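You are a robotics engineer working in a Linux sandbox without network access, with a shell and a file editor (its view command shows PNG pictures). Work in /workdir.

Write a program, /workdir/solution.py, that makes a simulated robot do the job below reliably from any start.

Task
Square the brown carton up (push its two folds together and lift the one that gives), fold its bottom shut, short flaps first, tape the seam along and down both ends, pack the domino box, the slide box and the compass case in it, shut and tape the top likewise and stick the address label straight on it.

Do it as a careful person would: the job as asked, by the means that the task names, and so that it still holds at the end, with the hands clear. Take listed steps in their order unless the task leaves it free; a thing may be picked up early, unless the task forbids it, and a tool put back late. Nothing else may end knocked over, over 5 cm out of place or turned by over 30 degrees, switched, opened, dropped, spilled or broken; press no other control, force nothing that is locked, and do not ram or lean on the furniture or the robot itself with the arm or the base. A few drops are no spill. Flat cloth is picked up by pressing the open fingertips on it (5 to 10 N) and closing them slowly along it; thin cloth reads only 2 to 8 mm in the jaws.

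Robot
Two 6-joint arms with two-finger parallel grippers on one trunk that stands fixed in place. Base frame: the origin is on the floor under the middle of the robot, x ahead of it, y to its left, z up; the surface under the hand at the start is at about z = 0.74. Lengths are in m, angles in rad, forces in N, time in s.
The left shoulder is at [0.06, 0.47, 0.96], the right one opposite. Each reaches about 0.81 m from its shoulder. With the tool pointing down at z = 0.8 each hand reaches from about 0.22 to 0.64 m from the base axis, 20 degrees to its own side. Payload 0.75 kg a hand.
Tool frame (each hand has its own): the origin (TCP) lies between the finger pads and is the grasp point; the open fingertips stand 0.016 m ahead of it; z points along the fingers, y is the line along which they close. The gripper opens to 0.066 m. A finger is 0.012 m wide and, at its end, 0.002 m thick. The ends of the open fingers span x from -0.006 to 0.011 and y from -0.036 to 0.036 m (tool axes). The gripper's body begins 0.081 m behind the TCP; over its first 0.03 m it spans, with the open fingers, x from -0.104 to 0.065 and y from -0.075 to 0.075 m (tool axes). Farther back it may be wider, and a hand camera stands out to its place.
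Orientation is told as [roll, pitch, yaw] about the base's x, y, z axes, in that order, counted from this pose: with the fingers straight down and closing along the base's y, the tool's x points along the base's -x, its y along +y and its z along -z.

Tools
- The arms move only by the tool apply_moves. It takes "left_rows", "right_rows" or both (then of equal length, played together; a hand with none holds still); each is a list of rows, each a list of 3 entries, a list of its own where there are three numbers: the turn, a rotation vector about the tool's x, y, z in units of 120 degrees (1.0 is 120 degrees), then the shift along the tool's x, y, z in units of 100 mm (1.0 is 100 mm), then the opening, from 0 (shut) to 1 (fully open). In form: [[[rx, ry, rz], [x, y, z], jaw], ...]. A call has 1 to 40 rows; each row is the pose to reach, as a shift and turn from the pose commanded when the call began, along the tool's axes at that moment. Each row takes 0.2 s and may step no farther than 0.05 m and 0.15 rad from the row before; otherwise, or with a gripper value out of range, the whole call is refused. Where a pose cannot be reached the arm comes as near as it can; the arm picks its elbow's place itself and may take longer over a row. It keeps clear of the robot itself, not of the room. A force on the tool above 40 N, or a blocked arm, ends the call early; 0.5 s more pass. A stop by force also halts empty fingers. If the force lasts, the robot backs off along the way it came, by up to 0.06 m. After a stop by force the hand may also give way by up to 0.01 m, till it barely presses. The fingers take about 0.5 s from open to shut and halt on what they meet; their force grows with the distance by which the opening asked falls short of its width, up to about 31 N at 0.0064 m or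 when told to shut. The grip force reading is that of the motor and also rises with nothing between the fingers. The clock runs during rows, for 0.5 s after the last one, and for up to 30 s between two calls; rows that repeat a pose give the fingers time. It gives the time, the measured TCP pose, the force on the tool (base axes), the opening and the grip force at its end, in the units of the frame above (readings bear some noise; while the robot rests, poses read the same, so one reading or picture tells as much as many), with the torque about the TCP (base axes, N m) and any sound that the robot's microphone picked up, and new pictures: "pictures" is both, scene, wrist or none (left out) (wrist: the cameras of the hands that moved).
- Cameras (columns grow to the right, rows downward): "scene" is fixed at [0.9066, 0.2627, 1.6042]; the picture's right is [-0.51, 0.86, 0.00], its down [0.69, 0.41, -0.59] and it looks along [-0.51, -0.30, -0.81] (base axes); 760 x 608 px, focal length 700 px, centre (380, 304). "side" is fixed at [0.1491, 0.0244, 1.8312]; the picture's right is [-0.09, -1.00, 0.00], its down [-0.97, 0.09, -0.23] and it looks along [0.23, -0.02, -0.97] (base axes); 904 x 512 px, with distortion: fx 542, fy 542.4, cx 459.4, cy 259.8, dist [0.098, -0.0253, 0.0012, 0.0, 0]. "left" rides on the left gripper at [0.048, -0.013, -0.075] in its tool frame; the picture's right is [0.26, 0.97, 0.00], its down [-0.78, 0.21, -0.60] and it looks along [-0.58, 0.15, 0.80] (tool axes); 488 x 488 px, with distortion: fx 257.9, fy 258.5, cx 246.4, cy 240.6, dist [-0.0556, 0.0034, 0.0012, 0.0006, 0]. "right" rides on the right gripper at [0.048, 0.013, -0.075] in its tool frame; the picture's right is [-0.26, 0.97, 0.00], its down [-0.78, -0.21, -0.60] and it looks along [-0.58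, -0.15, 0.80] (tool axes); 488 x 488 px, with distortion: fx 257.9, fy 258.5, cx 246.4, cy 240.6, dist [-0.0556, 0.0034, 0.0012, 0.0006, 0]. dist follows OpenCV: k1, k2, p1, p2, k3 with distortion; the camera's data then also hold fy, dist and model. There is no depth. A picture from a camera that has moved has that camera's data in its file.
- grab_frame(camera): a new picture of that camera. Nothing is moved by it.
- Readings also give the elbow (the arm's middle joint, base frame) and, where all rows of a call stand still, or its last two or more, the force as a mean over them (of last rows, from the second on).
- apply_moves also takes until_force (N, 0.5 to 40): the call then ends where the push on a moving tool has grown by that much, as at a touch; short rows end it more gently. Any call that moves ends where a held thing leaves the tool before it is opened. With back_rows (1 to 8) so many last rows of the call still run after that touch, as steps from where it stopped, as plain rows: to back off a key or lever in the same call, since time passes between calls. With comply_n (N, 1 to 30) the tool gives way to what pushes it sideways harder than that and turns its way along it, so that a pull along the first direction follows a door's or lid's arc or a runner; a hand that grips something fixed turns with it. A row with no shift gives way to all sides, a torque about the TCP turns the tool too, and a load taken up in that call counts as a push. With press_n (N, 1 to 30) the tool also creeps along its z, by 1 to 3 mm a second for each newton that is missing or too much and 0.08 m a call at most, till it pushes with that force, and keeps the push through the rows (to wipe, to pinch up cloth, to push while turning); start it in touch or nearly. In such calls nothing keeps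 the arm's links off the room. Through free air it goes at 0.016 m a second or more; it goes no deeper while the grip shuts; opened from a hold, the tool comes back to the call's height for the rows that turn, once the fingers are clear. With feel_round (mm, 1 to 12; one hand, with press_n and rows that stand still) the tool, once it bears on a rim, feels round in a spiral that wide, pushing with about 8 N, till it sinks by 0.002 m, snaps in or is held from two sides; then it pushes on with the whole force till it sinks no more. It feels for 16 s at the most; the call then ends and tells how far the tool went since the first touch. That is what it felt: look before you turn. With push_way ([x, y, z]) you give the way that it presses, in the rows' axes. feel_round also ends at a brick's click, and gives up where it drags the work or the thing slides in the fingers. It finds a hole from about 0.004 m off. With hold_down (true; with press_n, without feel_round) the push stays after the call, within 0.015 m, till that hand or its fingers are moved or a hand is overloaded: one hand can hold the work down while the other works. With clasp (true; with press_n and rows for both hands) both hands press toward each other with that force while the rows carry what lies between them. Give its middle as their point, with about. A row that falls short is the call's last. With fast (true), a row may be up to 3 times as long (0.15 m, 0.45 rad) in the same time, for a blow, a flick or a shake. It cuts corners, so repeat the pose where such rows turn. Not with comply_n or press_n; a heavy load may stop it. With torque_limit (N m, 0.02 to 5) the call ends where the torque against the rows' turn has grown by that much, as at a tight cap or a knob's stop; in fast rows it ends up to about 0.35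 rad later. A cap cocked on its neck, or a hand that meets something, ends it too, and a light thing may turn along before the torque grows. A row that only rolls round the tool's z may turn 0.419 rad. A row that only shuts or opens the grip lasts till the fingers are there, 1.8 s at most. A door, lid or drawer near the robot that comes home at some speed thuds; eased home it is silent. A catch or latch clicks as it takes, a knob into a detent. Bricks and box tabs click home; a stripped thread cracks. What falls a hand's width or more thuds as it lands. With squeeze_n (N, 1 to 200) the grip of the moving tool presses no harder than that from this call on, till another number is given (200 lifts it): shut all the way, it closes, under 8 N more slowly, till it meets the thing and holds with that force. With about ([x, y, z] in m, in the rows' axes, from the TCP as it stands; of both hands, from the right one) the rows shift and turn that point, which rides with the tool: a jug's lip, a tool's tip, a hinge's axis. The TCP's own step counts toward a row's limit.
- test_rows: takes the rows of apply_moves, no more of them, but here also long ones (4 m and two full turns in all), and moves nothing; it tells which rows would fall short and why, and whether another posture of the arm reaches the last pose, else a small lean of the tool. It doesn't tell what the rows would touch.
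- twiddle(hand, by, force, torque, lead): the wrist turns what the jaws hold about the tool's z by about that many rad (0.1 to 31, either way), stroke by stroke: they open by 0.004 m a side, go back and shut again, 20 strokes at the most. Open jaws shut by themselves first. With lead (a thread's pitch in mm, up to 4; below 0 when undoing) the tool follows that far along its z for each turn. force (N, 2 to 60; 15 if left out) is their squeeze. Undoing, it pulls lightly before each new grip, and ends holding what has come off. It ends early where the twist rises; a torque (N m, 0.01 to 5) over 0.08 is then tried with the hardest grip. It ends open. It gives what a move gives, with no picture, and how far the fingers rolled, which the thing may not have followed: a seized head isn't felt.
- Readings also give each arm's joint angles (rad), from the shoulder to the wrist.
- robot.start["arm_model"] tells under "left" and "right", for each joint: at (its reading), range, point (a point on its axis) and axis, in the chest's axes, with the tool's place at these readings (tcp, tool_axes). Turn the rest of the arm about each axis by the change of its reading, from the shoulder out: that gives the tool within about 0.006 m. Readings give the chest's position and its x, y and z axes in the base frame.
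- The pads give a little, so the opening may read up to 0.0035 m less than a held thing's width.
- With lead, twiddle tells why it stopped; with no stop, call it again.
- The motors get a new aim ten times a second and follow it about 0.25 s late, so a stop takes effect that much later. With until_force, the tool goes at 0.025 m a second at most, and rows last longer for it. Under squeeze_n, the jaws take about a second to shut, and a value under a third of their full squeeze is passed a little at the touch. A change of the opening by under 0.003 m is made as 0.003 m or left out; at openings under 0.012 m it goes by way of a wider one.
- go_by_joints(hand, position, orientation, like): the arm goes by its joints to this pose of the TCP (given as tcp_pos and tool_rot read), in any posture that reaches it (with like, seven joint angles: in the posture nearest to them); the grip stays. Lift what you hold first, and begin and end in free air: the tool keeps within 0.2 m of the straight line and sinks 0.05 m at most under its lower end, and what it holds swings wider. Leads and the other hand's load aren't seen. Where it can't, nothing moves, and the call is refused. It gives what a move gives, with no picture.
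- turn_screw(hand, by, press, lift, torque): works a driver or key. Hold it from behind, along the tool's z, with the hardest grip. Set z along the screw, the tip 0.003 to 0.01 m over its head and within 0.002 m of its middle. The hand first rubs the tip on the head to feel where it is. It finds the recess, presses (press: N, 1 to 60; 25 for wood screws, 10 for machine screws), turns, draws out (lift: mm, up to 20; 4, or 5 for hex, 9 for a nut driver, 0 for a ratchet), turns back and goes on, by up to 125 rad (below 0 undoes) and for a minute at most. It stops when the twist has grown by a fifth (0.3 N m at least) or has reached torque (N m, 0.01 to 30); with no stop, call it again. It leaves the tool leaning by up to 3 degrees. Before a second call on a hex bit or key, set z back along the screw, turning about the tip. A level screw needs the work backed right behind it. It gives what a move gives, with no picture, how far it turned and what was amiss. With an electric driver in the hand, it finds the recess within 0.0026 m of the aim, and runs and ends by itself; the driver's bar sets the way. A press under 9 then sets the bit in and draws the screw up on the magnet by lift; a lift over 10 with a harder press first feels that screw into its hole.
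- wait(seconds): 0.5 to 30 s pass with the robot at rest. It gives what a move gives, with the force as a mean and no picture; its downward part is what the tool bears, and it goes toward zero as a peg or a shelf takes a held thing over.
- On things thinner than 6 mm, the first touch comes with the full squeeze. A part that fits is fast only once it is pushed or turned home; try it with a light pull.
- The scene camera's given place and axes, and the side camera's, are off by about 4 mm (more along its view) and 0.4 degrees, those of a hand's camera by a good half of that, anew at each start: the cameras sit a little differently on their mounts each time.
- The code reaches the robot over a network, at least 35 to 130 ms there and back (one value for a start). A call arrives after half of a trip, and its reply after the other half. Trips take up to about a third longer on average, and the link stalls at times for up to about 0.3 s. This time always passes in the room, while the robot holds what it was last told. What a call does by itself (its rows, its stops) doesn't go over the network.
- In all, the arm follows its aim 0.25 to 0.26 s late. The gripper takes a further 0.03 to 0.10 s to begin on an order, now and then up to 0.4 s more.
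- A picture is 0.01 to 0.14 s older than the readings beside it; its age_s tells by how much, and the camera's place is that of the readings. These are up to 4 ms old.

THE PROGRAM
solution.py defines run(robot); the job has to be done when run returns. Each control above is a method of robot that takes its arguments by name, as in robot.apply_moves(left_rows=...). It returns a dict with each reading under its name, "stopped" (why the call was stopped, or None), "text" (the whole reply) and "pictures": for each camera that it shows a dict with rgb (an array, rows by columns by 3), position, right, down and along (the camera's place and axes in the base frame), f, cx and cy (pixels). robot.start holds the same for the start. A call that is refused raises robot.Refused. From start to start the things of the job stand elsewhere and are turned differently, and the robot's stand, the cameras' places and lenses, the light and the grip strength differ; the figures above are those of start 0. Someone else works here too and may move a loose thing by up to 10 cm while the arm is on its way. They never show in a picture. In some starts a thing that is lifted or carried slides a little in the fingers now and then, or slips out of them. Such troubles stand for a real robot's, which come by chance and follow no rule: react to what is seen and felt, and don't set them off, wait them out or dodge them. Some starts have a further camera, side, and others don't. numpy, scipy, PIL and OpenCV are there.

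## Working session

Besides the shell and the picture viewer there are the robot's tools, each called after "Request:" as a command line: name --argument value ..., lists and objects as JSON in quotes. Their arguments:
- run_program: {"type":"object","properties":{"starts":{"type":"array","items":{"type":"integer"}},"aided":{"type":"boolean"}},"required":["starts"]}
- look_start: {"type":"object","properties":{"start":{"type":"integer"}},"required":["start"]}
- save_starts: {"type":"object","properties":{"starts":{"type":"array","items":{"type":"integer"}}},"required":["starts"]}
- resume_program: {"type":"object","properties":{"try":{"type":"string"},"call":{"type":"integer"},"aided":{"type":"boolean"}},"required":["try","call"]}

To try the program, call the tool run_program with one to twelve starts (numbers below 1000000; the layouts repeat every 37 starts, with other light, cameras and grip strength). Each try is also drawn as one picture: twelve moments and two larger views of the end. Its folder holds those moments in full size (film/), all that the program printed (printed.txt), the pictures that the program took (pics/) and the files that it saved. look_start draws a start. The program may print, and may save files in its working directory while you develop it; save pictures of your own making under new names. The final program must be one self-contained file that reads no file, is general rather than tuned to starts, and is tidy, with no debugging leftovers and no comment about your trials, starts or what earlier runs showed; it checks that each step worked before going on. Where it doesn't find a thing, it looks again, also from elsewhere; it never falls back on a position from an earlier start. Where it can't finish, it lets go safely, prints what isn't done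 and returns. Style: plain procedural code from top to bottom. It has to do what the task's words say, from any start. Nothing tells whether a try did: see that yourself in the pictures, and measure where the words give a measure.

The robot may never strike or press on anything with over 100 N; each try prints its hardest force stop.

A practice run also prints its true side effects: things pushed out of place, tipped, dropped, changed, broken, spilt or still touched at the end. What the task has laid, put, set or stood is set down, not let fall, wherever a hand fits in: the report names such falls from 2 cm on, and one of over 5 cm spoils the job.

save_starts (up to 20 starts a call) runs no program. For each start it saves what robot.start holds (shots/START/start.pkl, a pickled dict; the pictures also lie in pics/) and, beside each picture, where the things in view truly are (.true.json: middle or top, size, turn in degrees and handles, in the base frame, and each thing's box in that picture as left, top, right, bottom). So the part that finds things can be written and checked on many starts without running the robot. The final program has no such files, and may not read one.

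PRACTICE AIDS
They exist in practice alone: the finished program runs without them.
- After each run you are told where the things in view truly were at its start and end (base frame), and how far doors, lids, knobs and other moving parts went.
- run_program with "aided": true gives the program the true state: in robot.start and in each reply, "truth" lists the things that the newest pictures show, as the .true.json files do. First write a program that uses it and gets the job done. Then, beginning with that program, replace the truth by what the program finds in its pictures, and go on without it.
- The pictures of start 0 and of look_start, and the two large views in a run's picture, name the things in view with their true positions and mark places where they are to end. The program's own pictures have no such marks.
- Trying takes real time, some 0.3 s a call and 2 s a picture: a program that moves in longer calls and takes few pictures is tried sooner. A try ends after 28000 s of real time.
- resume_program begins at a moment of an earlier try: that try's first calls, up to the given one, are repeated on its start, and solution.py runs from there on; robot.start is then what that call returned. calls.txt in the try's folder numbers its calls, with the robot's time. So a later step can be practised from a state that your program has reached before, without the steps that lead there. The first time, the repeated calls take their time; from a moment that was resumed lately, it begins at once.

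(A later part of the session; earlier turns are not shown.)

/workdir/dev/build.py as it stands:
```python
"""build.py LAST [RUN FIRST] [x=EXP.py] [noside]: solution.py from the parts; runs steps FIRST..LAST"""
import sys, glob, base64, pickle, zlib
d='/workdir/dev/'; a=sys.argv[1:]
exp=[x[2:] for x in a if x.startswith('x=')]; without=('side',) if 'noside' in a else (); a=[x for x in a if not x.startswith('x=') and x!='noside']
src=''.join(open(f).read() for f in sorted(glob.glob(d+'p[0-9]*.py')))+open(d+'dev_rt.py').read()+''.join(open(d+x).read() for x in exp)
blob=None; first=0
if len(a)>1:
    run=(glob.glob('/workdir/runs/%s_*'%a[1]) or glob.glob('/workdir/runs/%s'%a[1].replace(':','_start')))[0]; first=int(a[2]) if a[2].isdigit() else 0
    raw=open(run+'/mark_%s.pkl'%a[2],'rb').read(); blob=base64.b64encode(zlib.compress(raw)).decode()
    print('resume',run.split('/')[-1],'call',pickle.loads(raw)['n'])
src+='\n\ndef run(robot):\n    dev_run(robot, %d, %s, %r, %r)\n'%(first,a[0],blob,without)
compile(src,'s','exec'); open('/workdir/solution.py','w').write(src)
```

```bash
cd /workdir/dev; cat p7_fold.py
```

```text
# --------------------------------------------------- setting the carton up

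def fold_jaws(angle):
    """For each hand at the folds of a carton that is open by this angle: the fingers' lean (degrees) and their opening."""
    lean = np.interp(angle, [2, 70, 100, 140], [13, 25, 25, 33])
    return (max(26, angle - 48), 0.0065 * (angle < 20)), (-lean, 0.0043 / np.sin(np.radians(lean)))


def at_folds(F, angle, slid=0.0, spread=0.0):
    """Both tools at the folds of the carton that lay flat at F, slid along itself and opened by an angle (degrees).

    The carton only gives if it is pushed level with its hinges. So the left hand stands with its rear fingertip on the
    table, the right one with its front fingertip on the carton, and the other two fingertips meet the folds.
    """
    a, u = np.radians(angle), F[:3, 0]
    (left, open_left), (right, open_right) = fold_jaws(angle)

    def finger(x, z, lean, y):
        R = frame(-Z * np.cos(np.radians(lean)) + u * np.sin(np.radians(lean)), -u)
        return pose(apply(F, [x + slid - FOLD, 0, z]) - R @ [0.002, -y, 0.016], R)

    return (finger(-spread - CARD * np.sin(a), 0.0085 * np.sin(np.radians(left)), left, open_left / 2 + 0.002),
            finger(spread + LENGTH + BREADTH * np.cos(a), BREADTH * np.sin(a) + 2 * CARD - 0.0043, right, open_right / 2))


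def slide_of(F):
    """How far the carton is pushed along itself while it opens, to stay in the right arm's reach."""
    return max(0.0, F[1, 3] + 0.085)


def hold_wall(wall, roll, along, depth=0.084, skew=0):
    """Tool pose that pinches a wall, by way of the open flap at the end to which its y points."""
    return wall @ tip([along, HEIGHT / 2 + FLAP - depth, 0], rot(Z, skew * np.sign(along)) @ frame(-Y, roll * Z))


def plan_standing():
    """The best way for the right hand to take the open carton by its upper wall and stand it bottom up."""
    square = np.r_[np.pi / 2, S['shape'][1:]]
    before = plates(S['carton'], S['shape'])
    wall = 0 if before[0, 2, 3] > before[2, 2, 3] else 2
    before, after = before[wall], plates(np.eye(4), square)[wall]
    hanging = before @ inv(after)
    goal = min((on_table(planar(*STAND, yaw), 0, square) for yaw in (ALONG, -ALONG)), key=lambda T: gap(T, hanging)[1])
    way = [on_table(between(hanging, goal, t), 0.025, square) for t in np.linspace(0, 1, int(gap(hanging, goal)[1] / 0.25) + 3)]
    paths = [[hold_wall(before, roll, along, depth, skew) for depth, skew in ((-0.015, -15), (0.04, -8), (0.084, 0))]
             + [hold_wall(T @ after, roll, along) for T in way + [goal]]
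             + [hold_wall(goal @ after, roll, along, depth, skew) for depth, skew in ((0.04, -8), (-0.012, -18))]
             for roll in (1, -1) for along in np.array([0.04, 0.06, 0.075]) * -np.sign(before[1, 0])]
    return paths, goal


def push(rows=4, **forces):
    """Change the forces with which the hands press."""
    move(forces=forces, rows=rows)


def slide_flat():
    """Drag the flat carton to its site, under the fingertips of both hands."""
    goal = S['flat site']

    def prepare():
        start, paths = flat_place(), []
        for hand in HANDS:
            holds_ = [tip([SIGN[hand] * x, 0, 0], rot(Z, swing_) @ frame(rot(Y, SIGN[hand] * lean) @ -Z, roll * Y))
                      for x, lean, swing_ in ((0.12, 0, 0), (0.12, 12, 0), (0.15, 12, 0), (0.155, 20, -30 * SIGN[hand])) for roll in (1, -1)]
            options = [[shifted(F @ H, z * Z) for F, z in ((start, 0.05), (start, 0.007), (goal, 0.007), (goal, 0.05))] for H in holds_]
            paths.append(enter(hand, options, obstacles(['table', 'carton']), 1))
        return paths

    for _ in range(4):
        distance, angle = gap(flat_place(), goal)
        if distance < 0.007 and angle < 0.04:
            return
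        paths = meet_carton(prepare, np.zeros(9))
        move(*(path[1] for path in paths), step=0.01)
        push(left=-6 * Z, right=-6 * Z)
        ends = [goal @ inv(flat_place()) @ path[1] for path in paths]
        push(3, **{hand: min(2.5, 150 * gap(path[1], end)[0]) * unit(end[:3, 3] - path[1][:3, 3]) - 6 * Z
                   for hand, path, end in zip(HANDS, paths, ends)})
        move(*ends, step=0.007)
        move(*(shifted(end, 0.06 * Z) for end in ends), forces={hand: np.zeros(3) for hand in HANDS}, step=0.012)
        note_carton(goal @ inv(flat_place()) @ S['carton'])
        if see_carton(np.zeros(9)) < 0.45:
            find_carton(np.zeros(9))
    raise Failed('the flat carton does not slide')


def opened(F, slid, angle):
    """Pose and shape of the carton that lay flat at F."""
    a = np.radians(angle)
    return lying(*apply(F, [slid + BREADTH / 2 * (np.cos(a) - 1), 0, 0])[:2], yaw_of(F), a), np.r_[a, np.zeros(8)]


def open_folds(F, first, slide):
    """Push the folds together till the carton is square, the harder the flatter it still is. Tells whether it gave."""
    u, start = F[:3, 0], max(first, 28)
    fix = (aimed('right')[2, 3] - at_folds(F, first)[1][2, 3]) * Z

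    def press(angles, force):
        """Gives by how much the fingertips are farther apart than the folds should be."""
        left, right = zip(*(at_folds(F, a, slide * np.clip(1.3 * (a - start) / (92 - start), 0, 1)) for a in angles))
        move(list(left), [shifted(T, fix) for T in right], {hand: opening / 0.066 for hand, (_, opening) in zip(HANDS, fold_jaws(angles[-1]))},
             step=0.008, rows=5 // len(angles), forces={'left': force * u - 3 * Z * (angles[-1] < 20), 'right': -force * u})
        tips = [apply(tool(hand), [0.002, -width(hand) / 2, 0.016]) for hand in HANDS]
        slack = np.linalg.norm(tips[1] - tips[0]) - 0.002 - np.abs(LENGTH + BREADTH * np.exp(1j * np.radians(angles[-1])))
        log('  folds', angles[-1], force, *[np.round(1000 * apply(inv(F), t), 1)[::2] for t in tips], 'slack %.1f' % (1000 * slack))  # DEV
        peek()  # DEV
        return slack

    press([first], 3)
    for low, high, force in ((0, 12, 17), (12, 28, 15), (28, 45, 10), (45, 65, 7), (65, 92, 5)):
        if first < 12 and low == 0 and press([first], force) < -0.025:
            return False
        if first < high:
            slack = press(np.linspace(max(low, first), high, 5)[1:], force)
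            if high == 28 and (slack < -0.025 or (slack > 0.005 and press([28], 22) > 0.005)):
                press([15, first], 8)
                return False
    return True


def square_up():
    """Push the two folds together and lift the right one; then bend the corners past square so that they stay."""
    for _ in range(6):
        angle = max(2, np.degrees(S['shape'][0]) - 1.5)
        if angle > 70:
            return
        if angle < 6:
            slide_flat()

        def laid():
            return flat_place() @ pose([BREADTH / 2 * (1 - np.cos(S['shape'][0])), 0, 0])

        def prepare():
            return [enter(hand, [[shifted(T, z * Z) for z in (0.06, 0.015, 0)]], obstacles(['table', 'carton']), opening / 0.066, 0.008)
                    for hand, T, (_, opening) in zip(HANDS, at_folds(laid(), angle, 0, 0.008), fold_jaws(angle))]

        paths = meet_carton(prepare, np.r_[3 * (angle > 6), np.zeros(8)])
        F = laid()
        u, slide = F[:3, 0], slide_of(F)
        S['guesses'] = [opened(F, slide / 2, a) for a in (2, 24, 40, 58, 80, 100)]
        for k, step, within in ((1, 0.015, 0.0015), (2, 0.006, 0.0007)):
            move(*(path[k] for path in paths), step=step)
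            settle(within, **{hand: path[k] for hand, path in zip(HANDS, paths)})
        gave = open_folds(F, angle, slide)
        push(right=-12 * Z - 3 * u) if gave else push(left=np.zeros(3), right=np.zeros(3))
        move(left=shifted(aimed('left'), 0.02 * Z - 0.025 * u), forces={'left': np.zeros(3)}, step=0.01)
        move(left=shifted(aimed('left'), 0.15 * Z - 0.07 * u))
        for angles, force in (((98, 104, 110), 11), ((118, 126, 134, 142), 5), ((130, 116, 102), 0)) if gave else ():
            move(right=[at_folds(F, a, slide)[1] for a in angles], step=0.008, forces={'right': -force * (Z + 0.15 * u)})
            peek()  # DEV
        move(right=shifted(aimed('right'), 0.02 * u + 0.05 * Z), step=0.01)
        note_carton(*opened(F, slide * gave, 86 if gave else 2))
        find_carton((12,) + (2,) * 8, S['guesses'])
    raise Failed('the carton does not stay open')


def stand_up():
    """Stand the open carton on the edges of its top flaps."""
    for _ in range(3):
        if S['carton'][2, 2] > 0.9:
            return
        park('left')
        (path,) = meet_carton(lambda: [enter('right', plan_standing()[0], obstacles(['carton']), 0.5, 0.012)])
        goal = plan_standing()[1]
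        S['guesses'] = [(S['carton'], S['shape']), (goal, S['shape'])]
        move(right=path[1:3], step=0.012)
        settle(right=path[2])
        grip(right=0)
        move(right=path[3], step=0.01)
        move(right=path[4:-3], step=0.015, angle=0.06)
        move(right=path[-3], step=0.005)
        peek()  # DEV
        grip(right=0.4)
        move(right=path[-2:], step=0.012)
        note_carton(goal)
        find_carton((8,) + (4,) * 8, S['guesses'][:1])
    raise Failed('the carton does not stand')


# ------------------------------------------------------ shutting the flaps

def own_side(hand):
    """The deck, turned so that its y points to the hand's end."""
    return deck() @ pose(R=rot(Z, 90 + 90 * SIGN[hand]))


def on_short(hand, roll, angle, lean, radius=0.048, x=0.0):
    """Fingertips on the outside of the short flap at the hand's end, side by side across the carton."""
    a, R = np.radians(angle), frame(rot(X, -lean) @ -Z, roll * X)
    normal = np.array([0, np.cos(a), np.sin(a)])
    point = np.array([x, (LENGTH + CARD) / 2 - radius * np.sin(a), radius * np.cos(a) - 1.5 * CARD])
    return own_side(hand) @ tip(point + normal * (CARD / 2 + 0.0055 * abs(normal @ R[:, 0])), R)


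def on_long(hand, roll, lean, angle):
    """Closed fingertips on the outside of a long flap: the near one for the right hand, the far one for the left."""
    a, R = np.radians(angle), rot(Z, np.interp(angle, [0, 50], [-15, 0])) @ frame(rot(X, -lean) @ -Z, roll * X)
    point = [(BREADTH + CARD) / 2 - 0.056 * np.sin(a) + 0.005 * np.cos(a), 0.02, 0.056 * np.cos(a) + 0.006 * np.sin(a) - CARD / 2]
    return own_side(hand) @ tip(point, R)


def forked(hand, radius, leans):
    """Ways to pinch a hand's long flap at a radius from its hinge, bend it in, ease it back and leave it."""
    first = long_flap(hand)[1]
    stages = [(first, 0.06), (first, radius)] + [(a, radius) for a in np.linspace(first, 56, 4)[1:]] + [(25, radius), (25, 0.085)]
    return [[own_side(hand) @ pose([(BREADTH + CARD) / 2, 0, -CARD / 2], rot(Y, -a)) @ tip([0, 0.078, r], frame(rot(X, -lean) @ -Z, roll * X))
             for a, r in stages] for lean in leans for roll in (1, -1)]


def long_flap(hand):
    """The plate number of a hand's long flap, and its angle in degrees."""
    flap = upper_flaps()[int(hand == 'left')]
    return flap, np.degrees(S['shape'][flap - 3])


def fold_first_flap():
    """Hold the near wall with the left hand, and square the corners by folding in the right short flap."""
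    def prepare():
        wall = deck() @ pose([-(BREADTH + CARD) / 2, 0, -(HEIGHT + CARD) / 2], np.column_stack([Y, Z, X]))
        wall[:3, 3] = plates(S['carton'], S['shape'])[upper_flaps()[0] % 4, :3, 3]
        paths = [[hold_wall(wall, roll, 0.05, depth) for depth in (-0.015, 0.04, 0.084)] for roll in (1, -1)]
        return [enter('left', paths, obstacles(['carton']), 0.5, 0.012)]

    (pinch,) = meet_carton(prepare)
    near, _, right, _ = upper_flaps()
    move(left=pinch[1:], step=0.012)
    settle(left=pinch[2])
    grip(left=0)
    shape = np.r_[np.pi / 2, S['shape'][1:]]
    square = plates(S['carton'], S['shape'])[near % 4] @ inv(plates(np.eye(4), shape)[near % 4])
    goal = planar(*SITE, min((ALONG, -ALONG), key=lambda yaw: abs(wrap(yaw - yaw_of(square)))), square[2, 3])
    change = goal @ inv(planar(*square[:2, 3], yaw_of(square), square[2, 3]))
    move(left=[shifted(pinch[2], 0.004 * Z), shifted(change @ pinch[2], 0.004 * Z), change @ pinch[2]], step=0.008, angle=0.05)
    note_carton(change @ square, shape)
    peek()  # DEV
    stages = [(a, 40, 0.055, 0.028) for a in (-38, -10, 5, 25)] + [(45, 42, 0.053, 0.02), (70, 44, 0.05, 0.008)]
    paths = [[on_short('right', roll, *stage) for stage in stages + [(a, 44, 0.045) for a in (90, 110, 120)]] for roll in (1, -1)]
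    path = enter('right', paths, around(right, right % 4), 1, 0.012, 14)
    move(right=path[1:6], step=0.0055)
    move(right=path[6:], jaws={'right': 0.5}, step=0.006)
    peek()  # DEV
    call('wait', seconds=8)
    move(right=path[-2:3:-1] + [shifted(path[4], 0.04 * Z - 0.02 * deck()[:3, 1])], step=0.012)
    set_flaps([right], [75])
    grip(left=0.5)
    move(left=change @ pinch[0], step=0.02)
    peek()  # DEV


def press_long_flap(hand):
    """Push a hand's long flap down, and keep the carton on the table by it."""
    flap, angle = long_flap(hand)
    paths = [[on_long(hand, roll, lean, a) for a in np.linspace(angle - 26, 90, 9)] for lean in (48, 40, 33) for roll in (1, -1)]
    path = enter(hand, paths, around(flap, flap % 4), 0, 0.008, 14)
    move(**{hand: path[1:]}, step=0.006)
    push(**{hand: -15 * Z})
    set_flaps([flap], [90])
    peek()  # DEV


def release_long_flaps():
    call('wait', seconds=10)
    move(*(shifted(aimed(hand), 0.07 * Z - 0.03 * SIGN[hand] * Y) for hand in HANDS), forces={hand: np.zeros(3) for hand in HANDS}, step=0.01)
    set_flaps(upper_flaps()[:2], [53, 53])


def fold_other_flaps():
    """Fold in the left short flap, then the long flaps over both short ones. One hand always holds the carton.

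    The right hand pinches the near flap so deep that its inner finger keeps the right short flap down.
    """
    near, far, right, left = upper_flaps()

    def prepare():
        shorts = [[on_short('left', roll, a, 48, 0.05, 0.02) for a in (-28, 0, 20, 45, 70, 90, 108)] for roll in (1, -1)]
        return [enter('left', shorts, around(left, left % 4), 0, 0.012, 14),
                enter('right', forked('right', -0.002, [40]), obstacles(['carton']), 0.4, 0.008)]

    short, fork = meet_carton(prepare, (3,) + (8,) * 8)
    move(right=fork[1], step=0.01)
    grip(right=0)
    move(left=short[1:], step=0.006)
    move(right=fork[2:5], step=0.006, angle=0.05)
    peek()  # DEV
    move(left=[short[-2], shifted(short[-2], 0.06 * Z + 0.06 * deck()[:3, 1])], step=0.012)
    set_flaps([near, right, left], [50, 90, 90])
    see_carton((2,) + (6,) * 8)
    pinch = enter('left', forked('left', 0.035, [52, 58, 64]), obstacles(['carton']), 0.4, 0.008)
    move(left=pinch[1], step=0.01)
    grip(left=0)
    move(left=pinch[2:5], step=0.006, angle=0.05)
    set_flaps([far], [50])
    peek()  # DEV
    for hand, path, flap in (('right', fork, near), ('left', pinch, far)):
        move(**{hand: path[5]}, step=0.006, angle=0.05)
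        grip(**{hand: 0.4})
        peek()  # DEV
        move(**{hand: path[6]}, step=0.01)
        set_flaps([flap], [27])
        see_carton((2,) + (6,) * 8)
        press_long_flap(hand)
    release_long_flaps()


def shut_flaps():
    glance()
    clear_zone(site_zone())
    for _ in range(6):
        near, far, right, left = np.degrees(S['shape'][upper_flaps() - 3])
        check(max(near, far) < 38 or min(right, left) > 70, 'a short flap is not under the long ones')
        if min(near, far) > 42:
            return
        if right < 45:
            fold_first_flap()
        elif gap(deck(), planar(*SITE, 0, deck()[2, 3]))[0] > 0.025 or abs(yaw_of(deck())) > 0.17:
            turn_carton(SITE, ALONG)
            continue
        elif max(near, far) < 38:
            fold_other_flaps()
        else:
            for hand in HANDS if far > near else HANDS[::-1]:
                see_carton()
                press_long_flap(hand)
            release_long_flaps()
        find_carton((4,) + (6,) * 8, flaps=True)
    raise Failed('the flaps do not stay folded')
```

```bash
cd /workdir/dev; cat p8_tape.py
```

```text
# ------------------------------------------------ turning the carton about

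CORNER = np.array([LENGTH / 2 + CARD, BREADTH / 2 + CARD])


def round_edge(point, out, up, lean, roll, back=0.0):
    """Open jaws astride an edge of the carton; the fingers lean from along the edge (0) to square on it (90 degrees)."""
    a = np.radians(lean)
    return tip(point + (back - 0.033 + 0.006 * abs(np.cos(a))) * out, frame(-out * np.sin(a) - up * np.cos(a), roll * np.cross(up, out)))


def turn_carton(place, yaw):
    """Take the carton by two opposite edges and slide it to a place, with its seam at this yaw."""
    goal = planar(*place, yaw - ALONG, deck()[2, 3])

    def way():
        return [between(deck(), goal, t) for t in np.linspace(0, 1, int(gap(deck(), goal)[1] / 0.2) + 3)]

    def prepare():
        paths = []
        for hand in HANDS:
            point, out, options = np.r_[-SIGN[hand] * CORNER[::-1], -0.022], -SIGN[hand] * unit(X + Y), []
            for lean, roll in [(lean, roll) for lean in (20, 30, 40) for roll in (1, -1)]:
                H, off_ = round_edge(point, out, Z, lean, roll), shifted(round_edge(point, out, Z, lean, roll, 0.025), 0.02 * Z)
                if any(clearance(hand, q, S['things']['carton'], 1, first=14) > 0.006 for q in postures(hand, deck() @ H)):
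                    options.append([deck() @ off_] + [T @ H for T in way()] + [goal @ off_])
            paths.append(enter(hand, options, obstacles(['carton']), 1))
        return paths

    for _ in range(3):
        distance, angle = gap(deck(), goal)
        if distance < 0.012 and angle < 0.06:
            return
        paths, start = meet_carton(prepare), deck()
        holds_ = [inv(start) @ path[1] for path in paths]
        move(*(path[1] for path in paths), step=0.008)
        for T in way():
            force = 6 * T[:3, :3] @ unit(np.r_[CORNER[::-1], 0])
            move(*(T @ H for H in holds_), forces={'left': -force, 'right': force}, step=0.012, angle=0.06, rows=4)
        push(left=np.zeros(3), right=np.zeros(3))
        move(*(goal @ inv(start) @ path[0] for path in paths), step=0.012)
        note_carton(goal @ inv(start) @ S['carton'])
        find_carton((1,) + (6,) * 8)
    raise Failed('the carton does not turn')


def turn_over():
    """Clasp the carton by two opposite edges and roll it about its diagonal onto its bottom."""
    slant = np.arctan2(CORNER[1], CORNER[0])
    goal = planar(*SITE, slant, TABLE + 0.078 + CARD)

    def way():
        start = deck() @ pose([0, 0, -0.078], turn(-slant * Z))
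        middle = planar(*(start[:2, 3] + SITE) / 2, 0, 0.98)
        rise, sink = ([(T, 0), (shifted(T, 0.03 * Z), 0), (between(shifted(T, (0.98 - T[2, 3]) * Z), middle, 0.4), 0.6)] for T in (start, goal))
        return [(T, 0, k) for T, k in rise] + [(middle, a, 1) for a in range(0, 181, 15)] + [(T, 180, k) for T, k in sink[::-1]]

    def clasp(hand, roll, T, rolled, share, back=0.0):
        out = rot(Y, rolled) @ turn((slant - np.pi / 4) * Z) @ (-SIGN[hand] * Y)
        lean = 50 + 40 * share
        return T @ round_edge(-SIGN[hand] * np.linalg.norm(CORNER) * Y, out, rot(Y, rolled) @ Z, lean if rolled < 90 else 180 - lean, roll, back)

    def prepare():
        return [enter(hand, [[clasp(hand, roll, *way()[0], 0.04)] + [clasp(hand, roll, *stage) for stage in way()]
                             + [clasp(hand, roll, *way()[-1], 0.04)] for roll in (1, -1)], obstacles(['carton']), 1) for hand in HANDS]

    if S['carton'][2, 2] < 0:
        return
    glance()
    clear_zone(site_zone())
    paths, stages = meet_carton(prepare), way()
    S['guesses'] = [(goal @ pose(R=rot(Y, 180)) @ inv(stages[0][0]) @ S['carton'], S['shape'])]
    move(*(path[1] for path in paths), step=0.008)
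    for first, last in ((0, 0), (1, 1), (2, 2), (3, 3), (4, 15), (16, 16), (17, 17), (18, 18)):
        force = 6 * stages[last][0][:3, 1]
        move(*(path[first + 1:last + 2] for path in paths), forces={'left': -force, 'right': force}, step=0.012, angle=0.08,
             rows=4 if first == last else 2)
    peek()  # DEV
    push(left=np.zeros(3), right=np.zeros(3))
    move(*(path[-1] for path in paths), step=0.012)
    note_carton(*S['guesses'][0])
    find_carton((1,) + (6,) * 8)


# ------------------------------------------------------------------ taping

ROLLER, RADIUS = np.array([0.141, -0.05, 0]), 0.0125
END = LENGTH / 2 + CARD + RADIUS - 0.001
# How the hand holds the gun: the TCP in the gun's frame, then the gun's swing, twist and roll between the fingers.
GUN_HUNG = np.array([-0.063, -0.017, -0.012, np.radians(47), 0, 0])
GUN_PLATE = np.array([[x, y, z] for x, y in ((-0.024, 0.012), (0.075, 0.012), (0.147, -0.045), (0.141, -0.058), (-0.024, -0.04))
                      for z in (-0.028, -0.025)])
GUN_BALLS = np.array([[x, -0.017, 0, 0.018] for x in np.arange(-0.14, -0.03, 0.025)]
                     + [[*corner, 0.024] for corner in drum(0.036, 0.0085, 0.032, -0.008, 0.008).reshape(9, -1, 3)[:, :2].reshape(-1, 3)]
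                     + [[x, y, z, 0.017] for x, y in ((0.10, -0.03), (0.125, -0.025), (0.137, -0.046)) for z in (-0.014, 0.014)]
                     + [[x, -0.038, -0.027, 0.012] for x in np.arange(-0.02, 0.1, 0.025)])


def gun_grip(grasp):
    return pose(grasp[:3], turn(-grasp[4] * Z) @ turn(-grasp[3] * Y) @ turn(grasp[5] * X) @ GUN_GRASP[:3, :3])


def load_gun(grasp):
    G = inv(gun_grip(grasp))
    S['grasp'], S['point']['right'] = grasp, apply(G, ROLLER)
    S['load']['right'] = np.c_[apply(G, GUN_BALLS[:, :3]), GUN_BALLS[:, 3]]
    S['weight']['right'] = (apply(G, [0.02, 0, 0]), 3.4)


def see_gun(twist):
    """Note how the gun lies between the fingers, given about how far it is twisted. Gives its twist in degrees."""
    check(width('right') > 0.012, 'the tape gun has slipped out of the hand')
    T, views, best = tool('right'), look(*fixed_cameras(), 'right'), (0, None)
    *fixed, own = [v['T'] for v in views]
    expected = np.r_[S['grasp'][:4], np.radians(twist), 0]
    for change in ([0] * 6, [0.012, 0, 0.02, 0, 0, 0], [0, 0, 0, -0.15, 0, 0]):
        if best[0] < 0.3:
            x, spread, counts = refine(views, lambda x: (shifted(T, x[6:]) @ inv(gun_grip(x[:6])))[None],
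                                       silhouette(KINDS['tape gun'][1] + [(GUN_PLATE, None)]), np.r_[expected + change, 0, 0, 0],
                                       [0.006, 0.002, 0.006, 0.06, 0.06, 0.02] + [0.003] * 3, [30, 20, 12, 8, 5, 3, 3],
                                       lambda x: fixed + [shifted(own, x[6:])])
            best = max(best, (counts[:, 0].sum() / (counts[:, 1].sum() + 20), x[:6]), key=lambda fit: fit[0])
            report_gun(views, x[:6], spread, counts)  # DEV
    load_gun(best[1] if best[0] > 0.25 else expected)
    return np.degrees(S['grasp'][4])


def rolling(s, z, lean, twist, x=0.0):
    """Tool pose with the gun's roller at s along the seam and z over the deck; the gun leans the way that it goes.

    Twisted backward, the gun tips over a finger's edge and so loses some of its swing."""
    a = np.radians(lean)
    R = np.column_stack([[0, -np.sin(a), -np.cos(a)], [0, -np.cos(a), np.sin(a)], -X])
    swing_ = S['grasp'][3] + 0.9 * np.radians(min(twist + 1, 0))
    return deck() @ pose([x, s, z] - R @ ROLLER, R) @ gun_grip(np.r_[S['grasp'][:3], swing_, np.radians(twist), S['grasp'][5]])


def plan_seam():
    stages = [(-0.15, 0.03, 12, 0), (-0.14, -0.042, 0, 0), (-0.105, 0, 0, 8), (-0.105, 0.02, 20, 3), (0, 0.005, 20, 3),
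              (0.135, 0, 20, 3), (0.132, 0, 64, 0), (0.11, -0.05, 62, -7), (0.15, -0.05, 34, -6)]
    return rate('right', [rolling(*stage) for stage in stages], obstacles(['carton']), None)


def take_gun():
    """Take the gun by its handle and let it swing down against the hand."""
    _, *arc = approach('right', 'tape gun', plan_gun, 0.8)
    move(right=arc[0], step=0.015)
    settle(right=arc[0])
    grip(right=0, rest=6)
    check(holds('right', 0.022), 'the tape gun is not between the fingers')
    move(right=arc[1:], step=0.012)
    note_held('right', 'tape gun', None)
    load_gun(GUN_HUNG)
    move(right=shifted(arc[-1], 0.04 * Z))
    see_gun(0)
    log('  seam', plan_seam()[0])  # DEV
    check(np.all(np.abs(S['grasp'] - GUN_HUNG)[:4] < [0.015, 0.01, 0.01, 0.12]) and plan_seam()[1] is not None,
          'the tape gun does not hang as it should')


def put_gun():
    """Set the gun down where it was, roller first, and let it swing flat."""
    gun = S['home'] if gap(S['home'], S['rest']['tape gun'])[0] < 0.025 else S['rest']['tape gun']
    mark, q, (above, *arc) = plan_gun(shifted(gun, gun[:3, :3] @ np.maximum((S['grasp'] - GUN_HUNG)[:3] * [1, 0, 1], [-1, 0, 0])))
    check(q is not None, 'the tape gun can not be put back')
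    travel('right', nearest('right', shifted(arc[-1], 0.03 * Z), q[-1]), None, 0.015)
    move(right=arc[:1:-1], step=0.012)
    unload('right')
    note_thing('tape gun', gun)
    move(right=arc[1::-1], step=0.008)
    settle(right=arc[0])
    grip(right=0.8)
    move(right=above, step=0.02)
    find_thing('tape gun', look(*fixed_cameras(), 'right'), [(gun[:2, 3], 0.1)])


def roll_to(s, z, lean, twist, along=0.0, down=0.0, **options):
    """Move the roller to a place on its track, pressing along the seam and down with these forces."""
    move(right=rolling(s, z, lean, twist), forces={'right': along * deck()[:3, 1] - down * Z}, **{'step': 0.005, 'angle': 0.05, **options})
    gun_truth('%4.0f %4.0f %2.0f %4.1f F%.1f' % (1000 * s, 1000 * z, lean, twist, along + down))  # DEV


def hold_flaps():
    """Press both long flaps shut with the left hand's fingers, one on each side of the seam."""
    def prepare():
        paths = [[deck() @ tip([0, 0.01, z], rot(Z, -swing_) @ frame(rot(X, -lean) @ -Z, -X)) for z in (0.075, 0.03, 0.003)]
                 for lean, swing_ in ((55, 0), (52, 15))]
        return [enter('left', paths, obstacles(['carton']), 1, 0.008)]

    (path,) = meet_carton(prepare)
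    move(left=path[1:], step=0.008)
    push(left=-20 * Z)
    set_flaps(upper_flaps()[:2], [90, 90])
    see_carton((1,) + (1,) * 8)


def hold_beside():
    """Shift the left hand from the seam to the far flap, out of the gun's way."""
    move(left=shifted(aimed('left'), 0.025 * Z + 0.03 * deck()[:3, 1]), forces={'left': np.zeros(3)}, rows=4)
    path = enter('left', [[deck() @ tip([0.058, 0.03, z], frame(rot(Y, 52) @ -Z, Y)) for z in (0.028, 0.003)]], obstacles(['carton']), 0, 0.008)
    move(left=path[1], step=0.008)
    push(left=-20 * Z)


def lay_tape():
    """Lay one strip up the far end, along the seam and down the near end. Tells whether it was heard to run on unbroken.

    Pressing on an end twists the gun in the fingers by about a degree for each newton."""
    hold_flaps()
    q = plan_seam()[1]
    check(q is not None, 'the tape gun does not reach the seam')
    travel('right', q[0], None, 0.012)
    see_gun(0)
    mark('wall')  # DEV
    roll_to(-0.138, -0.04, 0, 0, step=0.012)
    settle(0.002, right=rolling(-0.138, -0.04, 0, 0))
    listen()
    for k, force in enumerate(np.arange(4.0, 9.5)):
        roll_to(-END, 0.0015 * k - 0.04, 0, force, force, rows=3)
        if 'rip' in listen():
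            break
    roll_to(-END, -0.027, 0, force + 1, force + 1)
    roll_to(-END, -0.001, 0, force + 1, force + 1)
    sounds = [listen()]
    roll_to(-END - 0.002, 0, 0, 3, rows=5)
    roll_to(-END - 0.002, 0.012, 6, 2.5)
    roll_to(-0.12, 0.02, 14, 2.5)
    roll_to(-0.105, 0.02, 20, 2.5)
    roll_to(-0.104, RADIUS, 20, 2.5, down=8, rows=5)
    roll_to(-0.056, RADIUS, 20, 2.5, down=8)
    hold_beside()
    roll_to(0.105, RADIUS, 20, 3, down=8, step=0.006)
    roll_to(0.134, RADIUS, 20, 3, down=7, step=0.004)
    sounds.append(listen())
    roll_to(0.133, 0.004, 20, 0, rows=4)
    roll_to(0.133, 0.004, 64, -1, step=0.007)
    twist = see_gun(-1)
    mark('near')  # DEV
    roll_to(0.131, -0.004, 64, twist)
    settle(0.002, 2, right=rolling(0.131, -0.004, 64, twist))
    roll_to(END, -0.006, 63, (twist - force) / 2, -force / 2, rows=4)
    roll_to(END, -0.008, 62, -force, -force, rows=4)
    roll_to(END, -0.03, 61, -force, -force)
    sounds.append(listen())
    roll_to(END, -0.04, 60, -force, -force)
    for lean in (46, 38, 33, 29):
        roll_to(END + 0.0002 * (60 - lean), -0.04, lean, -force, 1.5 - force, angle=0.04)
        cut = 'snap' in listen()
        if cut:
            break
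    roll_to(0.15, -0.04, 36, 1 - force)
    roll_to(0.14, 0.05, 45, 1 - force, step=0.008)
    move(left=shifted(aimed('left'), 0.05 * Z + 0.03 * deck()[:3, 0]), right=rolling(0.05, 0.09, 45, 1 - force), forces={'left': np.zeros(3)}, rows=4)
    see_gun(2 - force)
    log('  SOUNDS', sounds, cut)  # DEV
    return cut and all('rip' in sound and 'snap' not in sound for sound in sounds)


def turn_for_taping():
    glance()
    clear_zone(site_zone())
    turn_carton(SITE, TURNED)


def tape_seam():
    turn_for_taping()
    take_gun()
    whole = lay_tape()
    put_gun()
    find_carton((1,) + (3,) * 8)
    keep('tape', pack_views(look(*fixed_cameras(), *HANDS)))  # DEV
    check(whole and np.all(S['shape'][upper_flaps()[:2] - 3] > np.radians(80)), 'the tape does not run along the whole seam')
```

```bash
cd /workdir/dev; cat p9_job.py; cat lg.sh; cat /tmp/dry2.py | head -80
```

```text
# ---------------------------------------------------- packing and labelling

def in_carton(name):
    """Look down into the open carton for the colour of a box."""
    middle, hand = S['carton'][:3, 3], hand_for(S['rest'][name][:3, 3])
    enter(hand, [[camera_on(hand, middle + [0, -SIGN[hand] * y, 0.33], middle, rot(Z, a) @ X)] for y in (0.02, 0.07) for a in range(0, 360, 45)],
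          obstacles(), 1, 0.02)
    (v,), points = look(hand), apply(deck(), lattice((-0.065, 0.065), (-0.1, 0.1), -0.055, 40))
    share = np.mean(BOXES[name][1](sample(v['rgb'], project(v, points))) & ~behind_arms(v, points))
    log('  IN', name, [round(np.mean(c(sample(v['rgb'], project(v, points))) & ~behind_arms(v, points)), 2) for _, c in BOXES.values()])  # DEV
    keep('in', pack_views([v]))  # DEV
    return share > 0.03


def pack_box(name):
    across, along, foot, tilt = STOWAGE[name]

    def prepare():
        T = deck() @ pose([across, along, 0], rot(X, tilt))
        T[2, 3] = foot + BOXES[name][0][2]
        T = T @ box_grasp(name, 0.043 - across, 28)
        return [enter(hand, [[shifted(T, (0.95 - foot) * Z), T]], obstacles(['carton']), None, 0.015)]

    glance()
    clear_zone(site_zone())
    park(HANDS[hand_for(S['place'][name][:3, 3]) == 'left'])
    hand = take_box(name, lambda T: plan_packing(name, T))
    ((above, T),) = meet_carton(prepare, (1,) + (4,) * 8)
    settle(**{hand: above})
    slid, turned = see_box(hand)
    check(slid < 0.008 and turned < 0.2, 'the %s has slid in the hand' % name)
    for height in (0.08, 0.03, 0):
        move(**{hand: shifted(T, height * Z)}, step=0.012)
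        settle(**{hand: shifted(T, height * Z)}, tries=1)
    peek(name)  # DEV
    unload(hand)
    grip(**{hand: 1})
    move(**{hand: above}, step=0.02)
    peek(name)  # DEV
    check(in_carton(name), 'the %s is not in the carton' % name)
    S['done'].append(name)


def pack():
    for name in STOWAGE:
        if name not in S['done']:
            if gap(deck(), planar(*SITE, 0, deck()[2, 3]))[0] > 0.025 or abs(yaw_of(deck())) > 0.17:
                turn_carton(SITE, ALONG)
            pack_box(name)
    park()


def pinching(F, x, z, pitch, roll):
    """Tool pose that holds the label by its front end; F has its x along the label."""
    return F @ tip([x, 0, z], frame(rot(Y, pitch) @ X, roll * Z))


def see_label(roll):
    """Where the fingers hold the label (along, across, turn, droop), or None if it isn't between them."""
    T, views = tool('left'), look(*fixed_cameras(), 'left')

    def held(x):
        return (T @ inv(planar(*x[:3], 0) @ pinching(np.eye(4), 0, 0, -np.degrees(x[3]), roll)) @ pose(R=rot(Z, -90)))[None]

    grasp, _, counts = refine(views, held, silhouette(KINDS['label'][1][:1]), [-0.034, 0, 0, 0.1], [0.006, 0.006, 0.15, 0.1], [20, 12, 8, 5, 3])
    t = true_pose('label'); H = held(grasp)[0]  # DEV
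    log('  LABEL', np.round(grasp * [1000, 1000, 57.3, 57.3], 1), ' '.join('%d/%d' % tuple(c) for c in counts), *([np.round(1000 * (H[:3, 3] - t['centre'] - off())), round(np.degrees(yaw_of(H)) - t['yaw'], 1)] if t else []))  # DEV
    keep('label', pack_views(views))  # DEV
    return grasp if is_seen(counts) else None


def take_label():
    """Pinch the end of the label that stands out of the feeder and pull it off."""
    def plan(T):
        F, blocks = T @ pose(R=rot(Z, 90)), obstacles(['label'])
        paths = [[pinching(F, x, z, 25, roll) for x, z in ((-0.08, 0), (-0.034, 0), (-0.05, 0.003), (-0.08, 0.01), (-0.12, 0.03), (-0.12, 0.08))]
                 for roll in (1, -1)]
        return choose('left', paths, blocks, 0.3)

    for _ in range(3):
        path = approach('left', 'label', plan, 0.3)
        roll = np.sign(path[0][2, 1])
        settle(left=path[0])
        move(left=path[1], step=0.006)
        settle(0.001, left=path[1])
        grip(left=0, rest=5)
        move(left=path[2:5], step=0.004)
        move(left=path[5], step=0.015)
        if see_label(roll) is not None:
            S['roll'] = roll
            note_held('left', 'label', np.array([[0.002, 0, z, 0.033] for z in (0.04, 0.065)]))
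            return
        grip(left=0.3)
    raise Failed('the label does not come off its feeder')


def stick_label():
    """Lay the label beside the seam and along it, far end first, and press it on."""
    def spot():
        return deck() @ pose([0.038, 0, 0.002], rot(Z, -90))

    def laying(along=-0.034, across=0.0, turned=0.0, droop=0.0):
        reach = LABEL[1] - along
        arc = [pinching(spot() @ planar(LABEL[1] - reach * np.cos(a), across, turned, reach * np.sin(a)), 0, 0, pitch, roll)
               for a, pitch in zip(np.radians([43, 30, 20, 11]), (35, 33, 31, 30))]
        return [shifted(arc[0], 0.035 * Z), shifted(arc[0], 0.008 * Z)] + arc

    park('right')
    if 'left' not in S['held']:
        check('label' in S['place'], 'the label is not in its feeder')
        turn_for_taping()
        take_label()
    roll = S['roll']
    mark('label')  # DEV
    meet_carton(lambda: [enter('left', [laying()], obstacles(['carton']), None)], (1,) + (1,) * 8)
    grasp = see_label(roll)
    check(grasp is not None, 'the label has slipped out of the hand')
    path = laying(*grasp)
    unload('left')
    move(left=path[:2], step=0.01)
    settle(0.001, left=path[1])
    move(left=path[2:], step=0.004)
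    peek('label')  # DEV
    P = spot()
    dab = enter('right', [[P @ tip([0.036, 0, z], frame(rot(X, lean) @ -Z, roll * X)) for z in (0.03, 0)]
                          for lean in (20, 35) for roll in (1, -1)], obstacles(['carton']), 0)[1]
    move(right=dab, step=0.006)
    push(right=-6 * Z)
    grip(left=0.1)
    move(left=shifted(aimed('left'), 0.002 * Z - 0.02 * P[:3, 0]), step=0.003)
    move(left=shifted(aimed('left'), 0.04 * Z - 0.03 * P[:3, 0]), step=0.006)
    park('left')
    for x, y in [(x, y) for x in (-0.011, -0.061) for y in (0, 0.022, -0.022)]:
        T = shifted(dab, P[:3, :3] @ [x, y, -0.001])
        move(right=[shifted(aimed('right'), 0.012 * Z), shifted(T, 0.012 * Z)], jaws={'right': 0.42}, forces={'right': np.zeros(3)}, step=0.012)
        move(right=T, forces={'right': -6 * Z}, rows=4)
    move(right=shifted(aimed('right'), 0.05 * Z), forces={'right': np.zeros(3)}, step=0.01)
    find_carton((1,) + (1,) * 8)
    peek('label')  # DEV


def tidy_up():
    """Put the tape gun back where it belongs."""
    glance()
    home, gun = S['home'], S['place']['tape gun']
    if np.any(np.greater(gap(home, gun), [0.025, 0.3])):
        zone = np.vstack([thing_balls('tape gun', between(gun, home, t), 0.012) for t in (0.5, 1)])
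        shift = next((d for d in np.arange(0, 0.1, 0.01) if cdist([SITE + [0, d]], zone[:, :2]).min() > 0.165), 0.1)
        if shift > 0:
            turn_carton(SITE + [0, shift], TURNED)
        shift_gun(home)
        check(np.all(np.less(gap(home, S['place']['tape gun']), [0.035, 0.42])), 'the tape gun is not back in its place')
    park()


# ----------------------------------------------------------------- the job

def let_go():
    """Ease off, take the empty hands away from what they touch and put back what the others carry."""
    for hand in HANDS:
        resync(hand)
        if width(hand) < 0.012 and S['held'].get(hand) != 'label':
            unload(hand)
    for hand in free_hands():
        grip(**{hand: min(1, width(hand) / 0.066 + 0.3)})
    for hand in free_hands():
        away = shifted(aimed(hand), 0.03 * Z - 0.04 * aimed(hand)[:3, 2])
        if follow(hand, [away]):
            move(**{hand: away}, step=0.012)
        park(hand)
    for hand, name in list(S['held'].items()):
        if name == 'tape gun':
            put_gun()
        elif name in BOXES:
            put_box(hand, S['rest'][name])


def take_stock():
    """Look anew at the carton, and at the other things: any of them may have been dropped or moved."""
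    shapes, standing = [S['shape']], abs(S['carton'][2, 2]) > 0.9
    for angles in ((0, 0, 0, 0), (0, 0, 70, 0), (27, 27, 90, 90), (53, 53, 90, 90), (90, 90, 90, 90)) if standing else ():
        shapes.append(S['shape'].copy())
        shapes[-1][upper_flaps() - 3] = np.radians(angles)
    find_carton((8,) + (6,) * 8, S['guesses'] + [(S['carton'], shape) for shape in shapes[1:]], standing)
    for name in [name for name in S['rest'] if name != 'label' and name not in S['done']]:
        if name in BOXES and name not in S['place'] and S['carton'][2, 2] < -0.9 and in_carton(name):
            S['done'].append(name)
        else:
            park()
            middle = S['place'].get(name, S['rest'][name])[:2, 3]
            find_thing(name, look(*fixed_cameras(), *HANDS), [(middle, 0.1), (middle, 0.25), (SITE, 0.3)])


def persist(step):
    """Do a step; after a mishap let go, look at how things are and go on from there."""
    S['guesses'] = []
    for attempt in range(6):
        try:
            if attempt:
                let_go()
            if attempt and 'home' in S:
                take_stock()
            return step()
        except Failed as trouble:
            print('Trouble:', trouble)
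            log('TROUBLE', attempt, str(trouble)[:90], '@', ' '.join('%s:%d' % (f.name, f.lineno) for f in traceback.extract_tb(trouble.__traceback__)[1:] if f.name not in ('check', 'play', 'move', 'swing')), '#%d' % S['n']); look(*fixed_cameras()); show('carton', 'box', 'gun', 'case', 'address')  # DEV
    raise Failed('too many mishaps')


STEPS = [('finding the carton', learn_arms), ('finding the other things', find_things), ('making room', make_room),
         ('squaring the carton', square_up), ('standing it up', stand_up), ('folding its bottom', shut_flaps),
         ('turning it', turn_for_taping), ('taping its bottom', tape_seam), ('turning it over', turn_over), ('packing', pack),
         ('folding its top', shut_flaps), ('turning it again', turn_for_taping), ('taping its top', tape_seam),
         ('labelling', stick_label), ('putting the tape gun back', tidy_up)]
#!/bin/bash
# lg.sh FROM-PATTERN [width] [run glob] [grep -v pattern]: logs of the newest run, from a pattern on
n=$(ls /workdir/runs | tail -1 | cut -c1-3)
for d in /workdir/runs/${3:-$n}*; do echo "#### $(basename $d)"; sed -n "/${1:-.}/,\$p" $d/log.txt | grep -v "^== MARK\|^  File\|^    [~^ ]*$\|^$\|${4:-XXX}" | sed 's/^ *//; s/  */ /g; s/, /,/g; s/bottom /b/; s/top /t/; s/corner /c/; s/tilt /T/; s/yaw /y/; s/\b0\.\([0-9]\)/.\1/g' | cut -c1-${2:-130}; done
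exec(open('/workdir/dev/sim.py').read())
def layout(s):
    T={}
    for k in starts():
        if k%37==s:
            for n,t in things(k).items(): T.setdefault(n,t)
    return T
def flat_of(T):
    if 'brown carton' in T: c=T['brown carton']; a=np.radians(c['yaw']); p=np.array(c['centre'][:2])
    else:
        c=T['brown carton front top flap']; a=np.arctan2(c['axis'][1],c['axis'][0]); p=np.array(c['pivot'][:2])-0.048*np.array([-np.sin(a),np.cos(a)])
    return np.r_[p+0.075*np.array([np.cos(a),np.sin(a)]),a]
def P_(t): return planar(*t['centre'][:2],np.radians(t['yaw']),t['centre'][2])
def see_carton(*a,**k): return 1
def look(*a): return [None]
def glance(): pass
def peek(*a,**k): pass
def watch_gun(*a): pass
def pack_views(v): return {}
def sharpen(*a): return None
def see_gun(t): return t
def gun_truth(*a): pass
def mark(*a): pass
def listen(): return 'rip snap' if sys._getframe(1).f_locals.get('lean') else 'rip'
def see_label(r): return np.array([-0.034,0,0,0.1])
def holds(*a): return True
def see_box(h): return 0,0
_in=in_carton
def in_carton(n):
    try: _in(n)
    except TypeError: pass
    return True
_of=open_folds
def open_folds(F,first,slide):
    for a in (2,12,28,45,65,92): move(*at_folds(F,a,slide*np.clip(1.3*(a-28)/64,0,1)))
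    return True
def find_thing(name,views,regions):
    T=S['place'].get(name, S['rest'].get(name))
    if name=='tape gun': T=pose([*regions[0][0],T[2,3]],T[:3,:3])
    note_thing(name,T); return T
LINES=[]
def log(*a,**k): LINES.append(' '.join(map(str,a)))
S0=pickle.dumps(S)
for s in map(int,sys.argv[2:]):
    S.clear(); S.update(pickle.loads(S0)); r=fake_at('009','cal'); S['place']={}; LINK['quiet']=2; LINES.clear(); T=layout(s); t0=time.time()
    for h in HANDS: S['force'].setdefault(h,np.zeros(3))
    S['things']={'board':([pose([0.74, 0, 0.84], rot(Y, 30))], [np.array([0.07, 0.4, 0.2])])}
    T.setdefault('blue tape gun',{'centre':[0.45,T['compass case']['centre'][1]+0.15,0.769],'yaw':10})
    for n in KINDS: note_thing(n,P_(T[TRUE_NAME.get(n,n)]))
    note_carton(lying(*flat_of(T),FLAT[0]),FLAT); S['home']=S['place']['tape gun']
    feet = np.vstack([block_corners(*S['things'][name]).reshape(-1, 3)[:, :2] for name in S['place']]); lo=feet.min(0)-0.01; hi=feet.max(0)+0.06
    S['table']=ConvexHull([[0.25,lo[1]],[0.25,hi[1]],[0.8,hi[1]],[0.8,lo[1]]]).equations
    try:
        for k in range(2,15): STEPS[k][1](); LINES.append('STEP %d'%k)
        res='ok'
    except Failed as e: res='step %d %s'%(k,traceback.format_exc()[-330:] if sys.argv[1]=='v' else e)
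    low=[l.split()[1][0]+'-'+l.split()[2]+':'+l.split()[3] for l in LINES if l.startswith('  enter') and float(l.split()[3])<0.1]
    print(s,res,'t=%.0f'%r.t,'cpu %.0f'%(time.time()-t0),*low)
    if sys.argv[1]=='v': print(' | '.join(' '.join(l.split()) for l in LINES).replace('enter ',''))
```

```bash
cd /workdir/dev; python3 build.py 14
```

```text
(no output)
```

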